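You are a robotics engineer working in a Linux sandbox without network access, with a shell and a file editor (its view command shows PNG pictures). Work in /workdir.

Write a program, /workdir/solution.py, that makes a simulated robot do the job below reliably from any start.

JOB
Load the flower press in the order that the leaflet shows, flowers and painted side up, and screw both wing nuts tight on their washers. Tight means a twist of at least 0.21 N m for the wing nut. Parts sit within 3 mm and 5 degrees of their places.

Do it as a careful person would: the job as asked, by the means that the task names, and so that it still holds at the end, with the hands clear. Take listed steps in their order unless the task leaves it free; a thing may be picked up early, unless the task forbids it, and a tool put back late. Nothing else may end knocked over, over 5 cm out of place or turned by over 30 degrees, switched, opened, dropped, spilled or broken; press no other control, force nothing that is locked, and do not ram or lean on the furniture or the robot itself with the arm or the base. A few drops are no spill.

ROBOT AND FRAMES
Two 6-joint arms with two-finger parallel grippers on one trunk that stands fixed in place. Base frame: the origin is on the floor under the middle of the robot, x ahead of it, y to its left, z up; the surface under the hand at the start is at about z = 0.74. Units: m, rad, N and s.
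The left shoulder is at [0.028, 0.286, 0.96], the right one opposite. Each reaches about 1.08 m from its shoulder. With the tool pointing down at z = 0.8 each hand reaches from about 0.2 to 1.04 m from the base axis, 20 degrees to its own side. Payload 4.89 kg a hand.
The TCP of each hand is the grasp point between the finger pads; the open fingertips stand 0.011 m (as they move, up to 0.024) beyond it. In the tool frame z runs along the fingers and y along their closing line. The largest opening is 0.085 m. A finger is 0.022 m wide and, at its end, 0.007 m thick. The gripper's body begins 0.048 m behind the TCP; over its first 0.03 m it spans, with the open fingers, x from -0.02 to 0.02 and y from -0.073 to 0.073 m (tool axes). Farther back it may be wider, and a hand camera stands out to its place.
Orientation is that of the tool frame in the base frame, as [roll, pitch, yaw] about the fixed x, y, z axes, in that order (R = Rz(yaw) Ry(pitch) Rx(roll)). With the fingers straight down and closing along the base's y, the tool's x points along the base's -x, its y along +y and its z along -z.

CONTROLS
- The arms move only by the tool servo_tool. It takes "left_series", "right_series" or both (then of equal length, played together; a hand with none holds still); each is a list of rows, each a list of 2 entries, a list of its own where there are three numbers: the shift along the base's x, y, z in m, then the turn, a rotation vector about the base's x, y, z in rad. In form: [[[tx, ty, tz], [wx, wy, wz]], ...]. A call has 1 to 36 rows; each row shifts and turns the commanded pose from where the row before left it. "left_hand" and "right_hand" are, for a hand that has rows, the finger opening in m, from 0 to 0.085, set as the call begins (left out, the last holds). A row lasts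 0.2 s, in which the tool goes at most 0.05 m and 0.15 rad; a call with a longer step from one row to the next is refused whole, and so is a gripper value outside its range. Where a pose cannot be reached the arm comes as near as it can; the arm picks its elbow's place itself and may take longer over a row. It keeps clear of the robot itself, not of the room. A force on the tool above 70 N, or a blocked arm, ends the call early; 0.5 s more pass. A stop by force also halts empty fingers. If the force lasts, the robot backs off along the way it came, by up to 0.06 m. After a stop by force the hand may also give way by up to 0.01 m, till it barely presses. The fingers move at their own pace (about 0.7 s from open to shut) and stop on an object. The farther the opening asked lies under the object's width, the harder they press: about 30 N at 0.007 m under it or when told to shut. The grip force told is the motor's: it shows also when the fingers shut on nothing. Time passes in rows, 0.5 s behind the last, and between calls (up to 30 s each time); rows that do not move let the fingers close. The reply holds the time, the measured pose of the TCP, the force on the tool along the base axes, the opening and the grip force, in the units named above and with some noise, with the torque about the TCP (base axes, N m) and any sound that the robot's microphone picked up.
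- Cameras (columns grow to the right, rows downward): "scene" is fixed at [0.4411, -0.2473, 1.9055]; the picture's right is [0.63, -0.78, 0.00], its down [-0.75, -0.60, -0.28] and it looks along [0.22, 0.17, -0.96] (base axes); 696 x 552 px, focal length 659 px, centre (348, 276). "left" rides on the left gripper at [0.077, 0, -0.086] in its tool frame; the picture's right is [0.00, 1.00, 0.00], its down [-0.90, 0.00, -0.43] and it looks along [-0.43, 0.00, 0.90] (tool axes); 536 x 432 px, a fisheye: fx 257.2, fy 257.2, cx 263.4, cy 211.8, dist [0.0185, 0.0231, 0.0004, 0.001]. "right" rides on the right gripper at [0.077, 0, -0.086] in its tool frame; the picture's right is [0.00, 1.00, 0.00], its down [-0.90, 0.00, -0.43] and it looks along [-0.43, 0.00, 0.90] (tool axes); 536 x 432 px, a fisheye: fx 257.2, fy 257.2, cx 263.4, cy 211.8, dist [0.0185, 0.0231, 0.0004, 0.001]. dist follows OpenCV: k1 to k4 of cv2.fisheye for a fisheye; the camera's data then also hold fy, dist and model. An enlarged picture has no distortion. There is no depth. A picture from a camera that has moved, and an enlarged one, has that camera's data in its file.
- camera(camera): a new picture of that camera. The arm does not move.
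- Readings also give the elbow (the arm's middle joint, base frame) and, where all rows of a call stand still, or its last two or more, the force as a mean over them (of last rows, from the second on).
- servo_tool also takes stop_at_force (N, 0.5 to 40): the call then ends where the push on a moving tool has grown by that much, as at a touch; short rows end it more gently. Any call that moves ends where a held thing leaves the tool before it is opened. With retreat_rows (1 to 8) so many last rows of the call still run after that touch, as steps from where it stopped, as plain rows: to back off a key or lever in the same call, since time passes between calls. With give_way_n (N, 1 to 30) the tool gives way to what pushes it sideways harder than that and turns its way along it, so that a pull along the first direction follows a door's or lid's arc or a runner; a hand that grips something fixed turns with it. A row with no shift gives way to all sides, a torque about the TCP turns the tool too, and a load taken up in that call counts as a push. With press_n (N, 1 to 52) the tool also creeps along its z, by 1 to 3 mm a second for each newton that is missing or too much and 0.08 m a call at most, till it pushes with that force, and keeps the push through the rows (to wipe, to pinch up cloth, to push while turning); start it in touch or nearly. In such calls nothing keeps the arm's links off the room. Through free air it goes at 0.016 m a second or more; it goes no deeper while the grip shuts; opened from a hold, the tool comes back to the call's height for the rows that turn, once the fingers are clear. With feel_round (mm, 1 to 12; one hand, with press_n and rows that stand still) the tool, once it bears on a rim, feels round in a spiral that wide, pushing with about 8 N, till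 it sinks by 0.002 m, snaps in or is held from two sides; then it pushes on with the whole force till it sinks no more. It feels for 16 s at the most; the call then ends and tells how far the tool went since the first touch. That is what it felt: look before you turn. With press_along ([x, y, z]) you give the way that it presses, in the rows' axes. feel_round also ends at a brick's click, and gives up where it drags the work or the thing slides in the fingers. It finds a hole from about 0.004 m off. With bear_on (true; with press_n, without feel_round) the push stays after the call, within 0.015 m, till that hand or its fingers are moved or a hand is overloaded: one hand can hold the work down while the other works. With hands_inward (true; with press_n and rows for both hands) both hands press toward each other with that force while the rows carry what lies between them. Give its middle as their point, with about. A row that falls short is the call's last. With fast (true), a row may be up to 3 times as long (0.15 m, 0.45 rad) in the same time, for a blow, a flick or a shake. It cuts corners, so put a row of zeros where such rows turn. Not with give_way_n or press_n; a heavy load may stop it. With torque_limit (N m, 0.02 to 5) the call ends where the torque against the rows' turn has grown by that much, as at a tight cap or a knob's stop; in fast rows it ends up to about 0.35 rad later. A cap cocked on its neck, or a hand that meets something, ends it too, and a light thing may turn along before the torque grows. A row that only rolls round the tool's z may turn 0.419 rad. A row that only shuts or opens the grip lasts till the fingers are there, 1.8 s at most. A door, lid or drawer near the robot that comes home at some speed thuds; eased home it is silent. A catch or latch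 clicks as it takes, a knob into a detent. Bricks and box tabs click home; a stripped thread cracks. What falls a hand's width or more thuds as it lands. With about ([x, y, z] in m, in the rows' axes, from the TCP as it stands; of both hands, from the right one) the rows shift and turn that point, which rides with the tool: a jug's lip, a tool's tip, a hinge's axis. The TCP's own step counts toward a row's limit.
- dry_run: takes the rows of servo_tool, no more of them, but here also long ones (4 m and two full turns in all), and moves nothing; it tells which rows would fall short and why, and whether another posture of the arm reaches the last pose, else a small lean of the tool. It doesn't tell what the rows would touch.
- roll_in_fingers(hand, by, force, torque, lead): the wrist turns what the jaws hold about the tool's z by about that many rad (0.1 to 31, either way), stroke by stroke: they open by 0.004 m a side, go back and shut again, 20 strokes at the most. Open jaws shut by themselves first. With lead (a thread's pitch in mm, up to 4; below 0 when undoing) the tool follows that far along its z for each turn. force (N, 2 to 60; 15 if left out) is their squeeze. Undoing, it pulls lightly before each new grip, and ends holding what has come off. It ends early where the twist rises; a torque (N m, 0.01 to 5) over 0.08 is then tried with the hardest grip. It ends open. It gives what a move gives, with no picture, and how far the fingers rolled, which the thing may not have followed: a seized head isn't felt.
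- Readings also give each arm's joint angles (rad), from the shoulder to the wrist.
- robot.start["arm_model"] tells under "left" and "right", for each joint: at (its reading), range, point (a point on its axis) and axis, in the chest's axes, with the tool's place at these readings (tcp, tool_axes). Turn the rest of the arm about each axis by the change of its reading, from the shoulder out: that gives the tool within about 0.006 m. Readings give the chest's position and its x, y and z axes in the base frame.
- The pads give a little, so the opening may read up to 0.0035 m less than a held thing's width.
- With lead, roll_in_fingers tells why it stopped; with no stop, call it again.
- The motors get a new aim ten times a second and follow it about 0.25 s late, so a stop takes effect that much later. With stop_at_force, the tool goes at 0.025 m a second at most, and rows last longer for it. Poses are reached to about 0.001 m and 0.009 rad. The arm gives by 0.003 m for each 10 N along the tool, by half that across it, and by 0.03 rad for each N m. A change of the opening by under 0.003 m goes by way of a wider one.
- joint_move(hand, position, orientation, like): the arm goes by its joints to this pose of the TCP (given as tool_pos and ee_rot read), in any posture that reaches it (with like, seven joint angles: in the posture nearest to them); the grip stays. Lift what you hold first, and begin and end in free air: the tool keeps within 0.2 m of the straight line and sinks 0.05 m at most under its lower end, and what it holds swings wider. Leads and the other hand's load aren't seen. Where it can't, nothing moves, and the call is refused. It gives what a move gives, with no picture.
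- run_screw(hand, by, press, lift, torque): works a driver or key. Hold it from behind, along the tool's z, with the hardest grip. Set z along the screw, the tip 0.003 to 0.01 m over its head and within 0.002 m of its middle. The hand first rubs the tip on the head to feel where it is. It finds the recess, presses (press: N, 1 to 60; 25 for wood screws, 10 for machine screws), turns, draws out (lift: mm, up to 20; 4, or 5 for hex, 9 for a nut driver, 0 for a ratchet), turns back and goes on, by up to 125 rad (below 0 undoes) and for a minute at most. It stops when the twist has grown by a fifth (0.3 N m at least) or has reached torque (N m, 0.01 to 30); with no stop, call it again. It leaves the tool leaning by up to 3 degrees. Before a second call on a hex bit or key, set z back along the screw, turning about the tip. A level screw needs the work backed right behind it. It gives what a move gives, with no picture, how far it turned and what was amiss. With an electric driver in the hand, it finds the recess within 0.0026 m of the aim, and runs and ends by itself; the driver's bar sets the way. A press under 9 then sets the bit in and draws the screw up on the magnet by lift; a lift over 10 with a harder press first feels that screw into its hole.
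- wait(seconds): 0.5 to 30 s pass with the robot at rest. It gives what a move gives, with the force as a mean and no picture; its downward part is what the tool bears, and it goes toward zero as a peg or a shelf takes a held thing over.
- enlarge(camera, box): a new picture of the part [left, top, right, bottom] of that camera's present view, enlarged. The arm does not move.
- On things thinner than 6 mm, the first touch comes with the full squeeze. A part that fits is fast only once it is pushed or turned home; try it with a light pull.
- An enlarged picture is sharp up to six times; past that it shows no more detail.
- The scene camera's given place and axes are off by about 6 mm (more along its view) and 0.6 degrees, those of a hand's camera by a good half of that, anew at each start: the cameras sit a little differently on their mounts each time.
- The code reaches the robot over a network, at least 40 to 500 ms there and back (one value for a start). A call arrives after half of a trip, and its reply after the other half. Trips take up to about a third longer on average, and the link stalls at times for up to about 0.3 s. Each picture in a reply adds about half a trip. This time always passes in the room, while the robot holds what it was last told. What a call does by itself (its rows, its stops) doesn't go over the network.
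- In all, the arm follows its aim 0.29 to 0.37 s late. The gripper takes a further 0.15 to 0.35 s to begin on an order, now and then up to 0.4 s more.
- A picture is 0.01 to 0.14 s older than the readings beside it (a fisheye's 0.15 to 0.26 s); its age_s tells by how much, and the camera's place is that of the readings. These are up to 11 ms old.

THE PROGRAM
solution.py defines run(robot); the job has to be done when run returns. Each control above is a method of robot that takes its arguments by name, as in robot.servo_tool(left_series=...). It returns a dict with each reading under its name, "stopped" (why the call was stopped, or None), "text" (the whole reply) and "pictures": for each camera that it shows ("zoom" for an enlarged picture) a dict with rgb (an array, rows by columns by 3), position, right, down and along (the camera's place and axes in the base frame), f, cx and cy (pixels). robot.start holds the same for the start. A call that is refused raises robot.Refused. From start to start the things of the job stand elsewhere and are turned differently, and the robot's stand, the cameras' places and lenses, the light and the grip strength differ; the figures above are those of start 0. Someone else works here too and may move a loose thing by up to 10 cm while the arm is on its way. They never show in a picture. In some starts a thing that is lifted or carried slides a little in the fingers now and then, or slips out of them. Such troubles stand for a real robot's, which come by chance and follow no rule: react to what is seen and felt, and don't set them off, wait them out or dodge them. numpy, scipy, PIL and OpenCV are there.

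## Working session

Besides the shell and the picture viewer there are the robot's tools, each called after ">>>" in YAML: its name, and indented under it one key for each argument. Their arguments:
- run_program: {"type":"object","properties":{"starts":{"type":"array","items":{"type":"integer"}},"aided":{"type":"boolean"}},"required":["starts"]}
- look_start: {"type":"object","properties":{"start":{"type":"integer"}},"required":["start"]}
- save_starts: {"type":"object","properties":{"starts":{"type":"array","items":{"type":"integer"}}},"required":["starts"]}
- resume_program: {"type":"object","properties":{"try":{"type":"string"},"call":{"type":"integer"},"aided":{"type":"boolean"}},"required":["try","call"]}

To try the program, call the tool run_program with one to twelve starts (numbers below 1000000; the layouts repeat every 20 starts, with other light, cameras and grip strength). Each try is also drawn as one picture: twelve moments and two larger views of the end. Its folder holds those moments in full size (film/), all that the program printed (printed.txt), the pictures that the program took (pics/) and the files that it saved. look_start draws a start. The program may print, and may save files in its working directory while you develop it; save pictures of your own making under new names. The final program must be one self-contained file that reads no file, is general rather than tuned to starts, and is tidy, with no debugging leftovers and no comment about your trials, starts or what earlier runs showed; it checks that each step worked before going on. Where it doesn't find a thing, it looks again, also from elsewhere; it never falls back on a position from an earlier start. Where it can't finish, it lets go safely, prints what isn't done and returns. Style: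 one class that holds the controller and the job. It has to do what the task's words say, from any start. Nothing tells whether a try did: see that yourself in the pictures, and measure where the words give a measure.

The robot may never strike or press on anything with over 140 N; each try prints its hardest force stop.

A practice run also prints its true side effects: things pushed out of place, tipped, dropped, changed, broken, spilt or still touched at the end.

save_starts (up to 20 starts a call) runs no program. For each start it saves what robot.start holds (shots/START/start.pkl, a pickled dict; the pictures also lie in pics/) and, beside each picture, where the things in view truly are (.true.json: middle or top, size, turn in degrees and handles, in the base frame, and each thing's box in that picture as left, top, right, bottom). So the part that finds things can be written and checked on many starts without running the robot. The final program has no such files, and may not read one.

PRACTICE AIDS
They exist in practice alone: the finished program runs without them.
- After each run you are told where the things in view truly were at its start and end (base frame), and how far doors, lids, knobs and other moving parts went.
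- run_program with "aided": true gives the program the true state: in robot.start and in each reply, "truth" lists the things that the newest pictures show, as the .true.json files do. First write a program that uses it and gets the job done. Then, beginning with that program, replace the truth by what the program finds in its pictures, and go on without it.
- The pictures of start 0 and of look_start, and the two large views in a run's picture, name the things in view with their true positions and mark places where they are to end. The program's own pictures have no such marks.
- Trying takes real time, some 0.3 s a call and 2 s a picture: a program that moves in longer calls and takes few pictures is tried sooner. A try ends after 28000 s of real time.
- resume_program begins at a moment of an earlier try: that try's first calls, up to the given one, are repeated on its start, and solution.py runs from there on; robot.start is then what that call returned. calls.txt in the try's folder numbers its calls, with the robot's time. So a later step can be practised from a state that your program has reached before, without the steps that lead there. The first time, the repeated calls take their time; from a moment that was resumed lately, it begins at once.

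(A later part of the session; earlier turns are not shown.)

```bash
        sightings = []
        for yaw, back, tool_z in ((1.45, 0.03, 0.85), (0.7, 0.06, 0.95), (0.0, 0.05, 0.87),
                                  (-0.7, 0.0, 0.95), (-1.45, 0.03, 0.85)):
            yaw *= SIDE[self.hand]
            self.travel(eye_over(self.base[:3, 3], tool_z, yaw) @ frame((back, 0, 0)), grip=0.085)
            view = self.look()
            pose = self.spot_base(view, self.base[:3, 3], 0.03, yaw_of(self.base) + np.radians([-4, -2, 0, 2, 4]))
            if pose is None:
                raise RuntimeError("the press base has moved")
            sightings.append((view, find_edges(view, base_outline, pose, 2, WOOD_EDGE)))

        def misses(step):
            base = self.base @ frame(step[6:9], step[9])
            return np.concatenate([edge_misses(view, edges, base, view["given"] @ nudge(step))
                                   for view, edges in sightings])

        spread = [0.005] * 3 + [0.007] * 3 + [0.01, 0.01, 0.00005, 0.05]
        step = np.zeros(len(spread))
        for scale in (10, 2, 0.5, 0.3):
            step = robust_solve(misses, spread, scale, step)
        self.note("calibration", self.hand, np.round(step * 1000, 2), "median miss", np.median(np.abs(misses(step))), np.mean(np.abs(misses(step)) < 0.6))
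        if np.mean(np.abs(misses(step)) < 0.6) < 0.85:
            raise RuntimeError("the views of the press base do not agree")
        self.mount[self.hand] = nudge(step)
        self.base = self.base @ frame((step[6], step[7], 0), step[9])

    def prepare(self, hand):
        self.use(hand)
        self.grip(0.085)
        self.search_base()
        self.calibrate()

    def inspect(self):
        """Measure the base from straight above, searching for it if it has moved; returns the view."""
        for _ in range(2):
            self.travel(eye_over(apply(self.base, (-0.025, 0, 0)), 0.86, yaw_of(self.base)), grip=0.085)
            view = self.look()
            pose = self.fit_base(view, self.base, reaches=(10, 6, 3, 2))
            if pose is not None:
                self.base = pose
                return view
            self.search_base()
        raise RuntimeError("the press base cannot be measured")

    def measure_bolt(self, end):
        """The tip of a bolt, seen from straight above."""
        for _ in range(2):
            self.travel(eye_over(self.bolt(end)[:3, 3], TRAVEL_Z, STROKE_START + WING_PLAY))
            view = self.look()
            base = self.fit_base(view, self.base, reaches=(10, 6, 3, 2))
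            self.base = self.base if base is None else base
            rough = self.bolt(end)
            starts = [shifted(rough, (x, y, 0)) for x, y in product((0, -0.0012, 0.0012), repeat=2)]
            tip, support = best_fit(self.look_closely(view, rough[:3, 3]), bolt_outline, starts,
                                    [0.001, 0.001, FIXED, FIXED, FIXED, FIXED], (8, 5, 3))
            self.note("bolt", np.round(tip[:3, 3], 4), np.round((tip - rough)[:3, 3] * 1000, 2), "support", round(support, 2))
            if support > 0.7:
                return tip[:3, 3]
            self.search_base()
        raise RuntimeError("the bolt is not in sight")

    # ------------------------------------------------------------ finding loose things

    def spot(self, view, kind, near, radius):
        """The pose of a thing of that kind round the point near, or None."""
        close = radius < 0.1
        if kind in LAYERS:
            for rough, contrast in islice(find_rectangles(view, kind, SHEET_SIZE, near, radius, np.radians(np.arange(-90, 90, 3)), 0.0015 if close else 0.002, 0.25), 4):
                pose, support = fit_outline(view, sheet_outline, rough, [0.004, 0.004, 0.006, 0.02, 0.03, 0.04], (7, 4, 2))
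                self.note(kind, np.round(pose[:3, 3], 4), round(yaw_of(pose), 4), "tilt", round(tilt_of(pose), 3), "contrast", round(contrast, 2), "support", round(support, 2))
                if support > 0.55:
                    return pose
            return None
        size, yaws, least = {"washer": ((0.013, 0.013), [0.0], 0.4),
                             "wing nut": ((0.031, 0.007), np.radians(np.arange(-90, 90, 5 if close else 15)), 0.15)}[kind]
        found = list(islice(find_rectangles(view, kind, size, near, radius, yaws, 0.0005 if close else 0.001, 0.05), 3))
        self.note(kind, [(np.round(p[:2, 3], 3).tolist(), round(yaw_of(p), 2), round(c, 2)) for p, c in found])
        return found[0][0] if found and found[0][1] > least else None

    def search(self, kind):
        """Look over the table with one hand and then the other; the hand that sees the thing stays in use."""
        level = TABLE_Z + 0.012 if kind == "wing nut" else TRAY_REST_Z + THICKNESS[kind]
        for hand in sorted(SIDE, key=lambda hand: hand != self.hand):
            self.use(hand)
            for x, y in ((0.55, 0.30), (0.67, 0.30), (0.43, 0.24)):
                place = np.array([x, SIDE[hand] * y, level])
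                self.travel(eye_over(place, 1.0), grip=0.085)
                view = self.look()
                if kind not in LAYERS:
                    view = covered(view, self.top() @ frame((0, 0, 0.008)), (0.2, 0.07))
                pose = self.spot(view, kind, place + (0.04, 0, 0), 0.36)
                if pose is not None:
                    return pose
        raise RuntimeError(f"no {kind} is in sight")

    def measure_sheet(self, kind, sheet):
        for _ in range(3):
            sheet = facing(sheet, 0.0)
            self.travel(tool_frame(np.r_[sheet[:2, 3], TRAVEL_Z], yaw_of(sheet)), grip=0.085)
            rough, sheet = sheet, self.spot(self.look(), kind, sheet[:3, 3], 0.04)
            if sheet is None:
                break
            if distance(rough, sheet) < 0.012:
                return facing(sheet, yaw_of(rough))
        raise RuntimeError(f"the {kind} is no longer where it was seen")

    def measure_small(self, kind, rough):
        """A washer or a wing nut from straight above; None if it does not show there, lying level."""
        for _ in range(3):
            x, y = rough[:2, 3]
            near_leaflet = x > 0.6 and abs(y) < 0.42
            self.travel(eye_over((x, y), TRAVEL_Z, 1.5 * SIDE[self.hand] * near_leaflet))
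            view = self.look()
            before, rough = rough, self.spot(view, kind, rough[:3, 3], 0.04)
            if rough is None:
                return None
            if distance(before, rough) < 0.012:
                break
        starts = [rough @ frame((x, y, 0)) for y, x in product((0, -0.0015, 0.0015), (0, -0.0015, 0.0015, -0.003, 0.003))]
        outline, turn = (washer_outline, FIXED) if kind == "washer" else (nut_outline, 0.1)
        pose, support = best_fit(self.look_closely(view, rough[:3, 3]), outline, starts,
                                 [0.003, 0.003, 0.01, FIXED, FIXED, turn], (14, 8, 4, 2))
        self.note("small", kind, np.round(pose[:3, 3], 4), round(yaw_of(pose), 3), "support", round(support, 2))
        return pose if support > 0.5 else None

    # ------------------------------------------------------------ holding

    def take(self, thing, width, opening, depth, least, along=0.0):
        """Grip a thing across its width and lift it; returns False if the fingers cannot get down.

        The fingertips go depth below its top face, or at least least where they meet something.
        """
        upright = thing if tilt_of(thing) > 0.08 else frame(thing[:3, 3], yaw_of(thing))
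        grasp = upright @ frame((along, 0, fingertip(width) - depth)) @ FINGERS_DOWN
        above = shifted(grasp, (0, 0, max(depth, 0.008) + 0.004))
        self.travel(above, grip=opening)
        self.settle(above, 0.0008, 0.04)
        short = self.lower(grasp[2, 3], 0.003, 3)
        if self.state["stopped"]:
            self.move(shifted(self.tool(), (0, 0, fingertip(width) - fingertip(opening))))
            short = self.tool()[2, 3] - grasp[2, 3]
        self.note("take short", round(short, 4))
        if depth - short < least:
            return False
        self.source = self.tool()
        self.held = inverse(self.source) @ thing
        self.note("expected held", np.round(self.held[:3, 3] * 1000, 2))
        self.held = frame((self.held[0, 3], 0, self.held[2, 3])) @ FINGERS_DOWN
        self.grip(max(width - 0.008, 0))
        self.note("grip", self.reading("width"), self.reading("grasp_force"), self.reading("wrist_force"))
        self.check_grip(width)
        self.move(shifted(self.tool(), (0, 0, 0.012)), pace=0.004)
        return True

    def check_grip(self, width):
        if not max(width - 0.004, 0.0012) < self.reading("width") < width + 0.002:
            raise RuntimeError("the fingers do not hold the part")

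    def release(self, opening):
        self.grip(opening)
        self.held = None

    def let_go(self):
        """Put back what the fingers still hold and lift the hand."""
        if self.held is not None:
            self.travel(shifted(self.source, (0, 0, 0.015)))
            self.settle(shifted(self.source, (0, 0, 0.012)), 0.0008)
            self.lower(self.source[2, 3], 0.003, 3)
        self.release(min(self.reading("width") + 0.01, 0.085))
        self.move(at_height(self.tool(), max(TRAVEL_Z, self.tool()[2, 3])), pace=0.02)

    def measure_held(self, kind):
        """See how the thing sits in the fingers; returns the view and how far it has slid."""
        view = self.look()
        before = view["tool"] @ self.held
        if kind in LAYERS:
            self.check_grip(SHEET_SIZE[1])
            starts = slid(before, (0, -0.006, 0.006, -0.012, 0.012), (0, 0.004), (0, -0.1, 0.1))
            pose, support = best_fit(view, sheet_outline, starts, [0.003, 0.0005, 0.003, 0.01, 0.05, 0.005], (5, 3, 2))
        else:
            width, outline = (2 * WASHER_RADIUS, washer_outline) if kind == "washer" else (WING_WIDTH, held_nut_outline)
            self.check_grip(width)
            starts = slid(before, (0, -0.001, 0.001, -0.002, 0.002), (0, 0.001, 0.002, 0.004), (0,))
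            pose, support = best_fit(self.look_closely(view, before[:3, 3]), outline, starts,
                                     [0.001, 0.0003, 0.001, 0.005, 0.03, FIXED], (8, 5, 3))
        self.note("held", np.round((inverse(view["tool"]) @ pose)[:3, 3] * 1000, 2), np.round(step_between(FINGERS_DOWN, inverse(view["tool"]) @ pose)[3:] * 1000), "support", round(support, 2))
        if support < 0.6:
            return view, 0.0
        self.held = inverse(view["tool"]) @ pose
        lever = BOLT_X if kind in LAYERS else 0.0
        slide = step_between(before, pose)
        return view, np.linalg.norm(slide[:3]) + lever * np.linalg.norm(slide[3:])

    # ------------------------------------------------------------ the layers

    def lay_sheet(self, kind):
        sheet = self.measure_sheet(kind, self.search(kind))
        if not self.take(sheet, SHEET_SIZE[1], 0.066, THICKNESS[kind] + 0.005, 0.001):
            raise RuntimeError(f"the fingers cannot get round the {kind}")
        self.thread_sheet(kind)
        self.lower(BASE_Z + self.stack + fingertip(SHEET_SIZE[1]) + 0.001, 0.005, 8)
        self.note("down", self.reading("tool_pos"), self.reading("wrist_force"))
        self.release(0.066)
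        self.stack += THICKNESS[kind]
        view = self.inspect()
        pose, support = fit_outline(view, sheet_outline, self.top(), [0.002, 0.002, 0.003, 0.02, 0.02, 0.02], (5, 3, 2))
        self.note("placed", np.round(step_between(np.eye(4), inverse(self.top()) @ pose) * 1000, 1), "support", round(support, 2))

    def thread_sheet(self, kind):
        """Bring the held sheet's holes over both bolts and a little way down them."""
        def tool_for(gap, aside=0.0):
            return self.base @ frame((0, aside, BOLT_LENGTH + gap + THICKNESS[kind])) @ inverse(self.held)

        for _ in range(5):
            aside = 0.07 * np.sign(self.base[:2, 1] @ (-1, SIDE[self.hand]))
            self.travel(tool_for(0.034, aside))
            view, _ = self.measure_held(kind)
            base = self.fit_base(covered(view, view["tool"] @ self.held), self.base)
            if base is None:
                self.search_base(sheet_in_hand=True)
                base = self.base
            self.base = base
            self.travel(tool_for(0.004))
            view, _ = self.measure_held(kind)
            base = self.fit_base(covered(view, view["tool"] @ self.held), self.base, reaches=(5, 3, 2))
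            if base is None:
                continue
            self.base = base
            self.settle(tool_for(0.002), 0.0008, BOLT_X)
            short = self.lower(tool_for(-0.008)[2, 3], 0.002, 4)
            _, slide = self.measure_held(kind)
            self.note("in: short", round(short, 4), "slide", round(slide, 4))
            if short < 0.004 and slide < 0.004:
                return
        raise RuntimeError(f"the {kind} does not go onto the bolts")

    # ------------------------------------------------------------ washers and nuts

    def thread_small(self, kind, end):
        """Bring the held washer or nut over a bolt and down it; returns the bolt's tip."""
        for shift in (0.0, 0.0, 0.001, -0.001, 0.0):
            tip = self.measure_bolt(end)

            def tool_for(gap):
                place = frame(tip + (0, 0, gap + THICKNESS[kind]), STROKE_START + WING_PLAY)
                return place @ frame((shift, 0, 0)) @ inverse(self.held)

            self.travel(tool_for(0.007))
            self.measure_held(kind)
            self.move(tool_for(0.003), pace=0.01)
            self.settle(tool_for(0.002), 0.0004)
            short = self.lower(tool_for(-0.0075)[2, 3], 0.0015, 2.5)
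            self.note("in: short", round(short, 4))
            if short < 0.003:
                return tip
        raise RuntimeError(f"the {kind} does not go onto the bolt")

    def lay_washer(self, end):
        washer = self.measure_small("washer", self.search("washer"))
        if washer is None:
            raise RuntimeError("the washer is no longer where it was seen")
        if not self.take(frame(washer[:3, 3]), 2 * WASHER_RADIUS, 0.026, 0.005, 0.0008):
            raise RuntimeError("the fingers cannot get round the washer")
        tip = self.thread_small("washer", end)
        self.lower(BASE_Z + self.stack + fingertip(0.018) + 0.001, 0.003, 6)
        self.release(0.03)
        self.measure_small("washer", frame(np.r_[tip[:2], BASE_Z + self.stack + THICKNESS["washer"]]))

    def start_nut(self, end):
        nut = self.measure_small("wing nut", self.search("wing nut"))
        if nut is None:
            raise RuntimeError("no wing nut stands where one was seen")
        nut = facing(nut, 0.9 * nut[1, 3])
        if not any(self.take(nut, WING_WIDTH, 0.008, -0.0015, -0.004, along) for along in (0, -0.009, 0.009)):
            raise RuntimeError("the fingers cannot get round the wing nut")
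        self.thread_small("wing nut", end)
        nut = self.tool() @ self.held
        self.release(0.042)
        return nut

    def grip_hub(self, centre, yaw):
        """Turn the open fingers to a heading and shut them on the hub, clear of the washer."""
        self.servo(rows_through([self.tool(), shifted(self.tool(), (0, 0, ARM_GIVE * max(self.reading("wrist_force")[2], 0)))], 0.01))
        place = np.r_[centre, BASE_Z + self.stack + THICKNESS["washer"] + 0.004 + fingertip(2 * HUB_RADIUS)]
        rows = rolling_rows(yaw - heading_of(self.tool()), 0.4) + rows_through([frame(self.tool()[:3, 3]), frame(place)], 0.005)
        self.servo([STILL] + rows, 0.042)
        self.grip(0.004)
        self.note("hub", self.reading("tool_pos"), round(heading_of(self.tool()), 2), self.reading("width"), self.reading("grasp_force"), self.reading("wrist_force"))
        self.check_grip(2 * HUB_RADIUS)

    def twist(self):
        """The torque with which the fingers bear on the nut, as a mean where it matters."""
        readings = [self.reading("wrist_torque")[2]]
        while len(readings) < 4 and not 0.12 < np.mean(readings) < TWIST - 0.07:
            self.state = self.robot.wait(seconds=0.5)
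            readings.append(self.reading("wrist_torque")[2])
        self.note("twist", readings, self.reading("tool_pos"), round(heading_of(self.tool()), 2), self.reading("wrist_force"))
        return np.mean(readings)

    def screw_down(self, nut):
        """Run the nut down in half turns and tighten it in small steps."""
        self.grip_hub(nut[:2, 3], yaw_of(nut) - WING_PLAY)
        turned, seated = 0.0, False
        for _ in range(50):
            if heading_of(self.tool()) < STROKE_END + 0.1:
                self.grip_hub(self.tool()[:2, 3], heading_of(self.tool()) + np.pi)
            before = heading_of(self.tool())
            if seated:
                self.servo(rolling_rows(-0.12, 0.06) + [STILL], press_n=HOLD_DOWN, bear_on=True)
                twist = self.twist()
                if twist >= TWIST:
                    break
                seated = twist > 0.06
            else:
                seated = bool(self.servo(rolling_rows(STROKE_END - before, 0.4 if turned < 8 * np.pi else 0.2),
                                         press_n=4 if turned < np.pi else HOLD_DOWN, torque_limit=0.15))
                self.note("stroke", self.reading("tool_pos"), round(heading_of(self.tool()), 2), self.reading("width"), self.reading("wrist_force"), self.reading("wrist_torque"))
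            turned += before - heading_of(self.tool())
        self.note("turned", turned / np.pi)
        self.move(shifted(self.tool(), (0, 0, ARM_GIVE * max(self.reading("wrist_force")[2], 0))))
        self.release(0.03)

    def fit_nut(self, end):
        nut = self.start_nut(end)
        self.screw_down(nut)
        self.measure_small("wing nut", at_height(nut, BASE_Z + self.stack + THICKNESS["washer"] + THICKNESS["wing nut"]))

    # ------------------------------------------------------------ the job

    def attempt(self, step, subject):
        """Do a step, starting it afresh after a setback; returns what stood in its way, or None."""
        trouble = None
        for _ in range(4):
            try:
                if trouble is not None:
                    self.let_go()
                step(subject)
                return None
            except (RuntimeError, self.robot.Refused) as setback:
                trouble = setback
                self.note("SETBACK", trouble)
                if self.held is not None and self.reading("grasp_force") < 10:
                    self.held = None
        return trouble

    def do_job(self):
        steps = [(f"finding the press with the {hand} hand", self.prepare, hand) for hand in ("right", "left")]
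        steps += [(f"layer {number} ({kind})", self.lay_sheet, kind) for number, kind in enumerate(LAYERS, 1)]
        steps += [(f"washer {number}", self.lay_washer, end) for number, end in enumerate((-1, 1), 1)]
        steps += [(f"wing nut {number}", self.fit_nut, end) for number, end in enumerate((-1, 1), 1)]
        for index, (name, step, subject) in enumerate(steps):
            self.note("STEP", name)
            trouble = self.attempt(step, subject)
            if trouble is not None:
                print(f"Stopped: {trouble}. Not done: " + ", ".join(name for name, _, _ in steps[index:]))
                self.let_go()
                break
        else:
            print("The press is loaded and both wing nuts are tight.")
        self.park()


def run(robot):
    FlowerPress(robot).do_job()
EOF
cat > dev/hooks.py <<'EOF'


# ======================= development hooks =======================
import pickle as _pk, traceback as _tb, sys as _sys, os as _os
class _Count:
    def __init__(s, robot): s._r = robot; s.n = 0; s.start = robot.start; s.Refused = robot.Refused; s.truth = robot.start.get('truth'); s.t = robot.start['t']; s.log=None
    def __getattr__(s, name):
        f = getattr(s._r, name)
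        def g(**k):
            r = f(**k); s.n += 1
            if r.get('truth'): s.truth = r['truth']
            s.t = r.get('t', s.t)
            for l in r['text'].split('\n'):
                if s.log and ('sound' in l or 'heard' in l or 'short' in l or 'thud' in l or 'crack' in l or 'click' in l): s.log('TEXT', l)
            return r
        return g
class Dev(FlowerPress):
    def __init__(s, robot):
        s.logf = open('log.txt', 'w'); s.nv = 0
        super().__init__(_Count(robot)); s.robot.log = s.note
    def note(s, *w):
        print(f'[{s.robot.n} {s.robot.t:.0f}s v{s.nv}]', *w, file=s.logf, flush=True)
        if w[0] == 'STEP': s.checkpoint(str(s.robot.n))
    def as_view(s, picture):
        v = super().as_view(picture); s.nv += 1
        d = {k: x for k, x in v.items() if k not in ('image', 'smooth')}
        d.update(png=cv2.imencode('.png', picture['rgb'])[1], balance=s.balance[s.hand], hand=s.hand, truth=s.robot.truth, call=s.robot.n,
                 by=[f.name for f in _tb.extract_stack()[-6:-1]], base=s.base, stack=s.stack, held=s.held, mount=s.mount[s.hand])
        _pk.dump(d, open(f'v{s.nv:03d}.pkl', 'wb'))
        return v
    def checkpoint(s, name):
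        _pk.dump({k: v for k, v in s.__dict__.items() if k not in ('robot', 'logf', 'state', 'nv')}, open(f'ck_{name}.pkl', 'wb'))
def run(robot):
    np.set_printoptions(suppress=True, linewidth=200, legacy='1.25')
    d = Dev(robot)
    try:
        d.do_job()
    except Exception:
        d.note(_tb.format_exc()); print('EXC', _tb.format_exc()[-300:])
    d.checkpoint('end')
EOF
cat > dev/off.py <<'EOF'
import sys,pickle,json,glob; sys.path.insert(0,'/workdir/dev')
from main import *
from PIL import Image
np.set_printoptions(suppress=True,linewidth=200,precision=4,legacy='1.25')
class Fake:
    def __init__(s,st): s.start=st
_st={}
def start_job(i):
    st=pickle.load(open(f'/workdir/shots/{i}/start.pkl','rb')); j=FlowerPress(Fake(st)); j.note=lambda *w:print('   ',*w)
    return j,st
def lv(f):
    if not f.endswith('.pkl'): r,n=f.split(':'); f=f'/workdir/runs/{r}/v{int(n):03d}.pkl'
    d=pickle.load(open(f,'rb')); d['rgb']=cv2.imdecode(d['png'],1); d['image']=(d['rgb']*d['balance']).astype(np.float32); d['smooth']=cv2.GaussianBlur(d['image'],(0,0),0.7); d.setdefault('covers',[]); return d
def grid(ims,cols,out='/workdir/pics/m.png',w=None):
    ims=[np.clip(i,0,255).astype(np.uint8) for i in ims]; ims=[i if i.ndim==3 else np.dstack([i]*3) for i in ims]
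    if w: ims=[cv2.resize(i,(w,i.shape[0]*w//i.shape[1]),interpolation=cv2.INTER_AREA if w<i.shape[1] else cv2.INTER_CUBIC) for i in ims]
    H=max(i.shape[0] for i in ims);W=max(i.shape[1] for i in ims); o=np.zeros((H*((len(ims)+cols-1)//cols),W*cols,3),np.uint8)
    for k,i in enumerate(ims): o[k//cols*H:k//cols*H+i.shape[0],k%cols*W:k%cols*W+i.shape[1]]=i
    Image.fromarray(o).save(out)
def dots(im,uv,c=(255,0,0),r=0.8):
    for p in np.atleast_2d(uv):
        if np.abs(p).max()<5000: cv2.circle(im,tuple((p*16).astype(int).tolist()),int(r*16),c,-1,cv2.LINE_AA,4)
def label(im,t): cv2.putText(im,str(t),(5,22),0,0.7,(255,255,0),2); return im
def overlay(v,outline,pose,falling=None,r=0.9):
    im=np.clip(v['image'],0,255).astype(np.uint8); e=find_edges(v,outline,pose,2,falling)
    if e is None: return im
    px=project(v,apply(pose,e.points)); ok=e.found&(np.abs(np.sum((px-e.pixels)*e.across,1))<(0.7 if v['dist'] is not None else 1.2))
    dots(im,px[ok],(0,255,0),r); dots(im,px[~ok],(255,0,0),r); return im
EOF
cd dev; cat > t7.py <<'EOF'
from off import *
import time
j,st=start_job(1); ims=[]
for f,held,outline in (('006_start1:7',(-0.00034,0,0.0201-0.0007),washer_outline),('006_start1:9',(-0.00034,0,0.0194),washer_outline),('006_start1:11',(-0.00034,0,0.0194),washer_outline),
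   ('008_start1:6',(0.00094,0,0.026),held_nut_outline),('007_start1:6',(0.0002,0,0.0238),held_nut_outline),('007_start1:10',(0.0002,0,0.0238),held_nut_outline)):
    v=lv(f); before=v['tool']@frame(held)@FINGERS_DOWN; t0=time.time()
    starts = slid(before, (0, -0.001, 0.001, -0.002, 0.002), (0, 0.001, 0.002, 0.004), (0,))
    p,s=best_fit(v,outline,starts,[0.001, 0.0003, 0.001, 0.005, 0.03, FIXED], (8, 5, 3))
    h=inverse(v['tool'])@p; print(f,h[:3,3]*1000,step_between(FINGERS_DOWN,h)[3:],s,time.time()-t0); ims.append(overlay(v,outline,p,r=1.5))
grid(ims,3)
for f,kind,c in (('006_start1:4','washer',(0.539,0.112,0.763)),('006_start1:14','wing nut',(0.484,0.238,0.752)),('008_start1:1','wing nut',(0.484,0.238,0.752)),('006_start1:12','washer',(0.553,-0.069,0.7866))):
    v=lv(f); rough=j.spot(v,kind,np.array(c),0.04); r,n=f.split(':'); z=lv(f'{r}:{int(n)+1}')
    starts = [rough @ frame((x, y, 0)) for y, x in product((0, -0.0015, 0.0015), (0, -0.0015, 0.0015, -0.003, 0.003))]
    outline, turn = (washer_outline, FIXED) if kind == "washer" else (nut_outline, 0.1)
    p,s=best_fit(z, outline, starts,[0.003, 0.003, 0.01, FIXED, FIXED, turn], (14, 8, 4, 2)); print(kind,p[:3,3],yaw_of(p),s)
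EOF
python3 t7.py
```

```text
006_start1:7 [ 0.345  -0.4295 20.1145] [ 0.0183 -0.0029 -0.    ] 0.875 0.01587057113647461
006_start1:9 [ 0.9274 -0.4554 19.6512] [ 0.0173  0.0019 -0.    ] 0.8214285714285714 0.02725982666015625
006_start1:11 [ 0.5987 -0.5176 20.2174] [ 0.0136 -0.007   0.    ] 0.6785714285714286 0.14414548873901367
008_start1:6 [ 0.778  -0.0798 25.9529] [0.0001 0.0031 0.    ] 0.6666666666666666 0.05911135673522949
007_start1:6 [ 0.2 -0.  23.8] [-0. -0. -0.] 0.0 0.04709196090698242
007_start1:10 [ 0.2 -0.  23.8] [ 0. -0. -0.] 0.0 0.054924726486206055
    washer [([0.539, 0.111], 0.0, 0.73), ([0.5, 0.12], 0.0, 0.46), ([0.506, 0.101], 0.0, 0.31)]
washer [0.5387 0.1115 0.7626] -2.8063796229801435e-15 1.0
    wing nut [([0.484, 0.235], -1.57, 0.48), ([0.484, 0.255], -1.57, 0.17), ([0.484, 0.215], 1.48, 0.09)]
wing nut [0.4838 0.2373 0.756 ] -1.5903704770251514 1.0
    wing nut [([0.484, 0.239], -1.57, 0.49), ([0.484, 0.219], -1.57, 0.14), ([0.483, 0.259], -1.57, 0.09)]
wing nut [0.4836 0.2377 0.7561] -1.591527451384288 1.0
    washer [([0.553, -0.07], 0.0, 0.76), ([0.52, -0.082], 0.0, 0.29), ([0.53, -0.054], 0.0, 0.29)]
washer [ 0.5533 -0.0684  0.7872] -5.537746477168941e-15 0.75
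```

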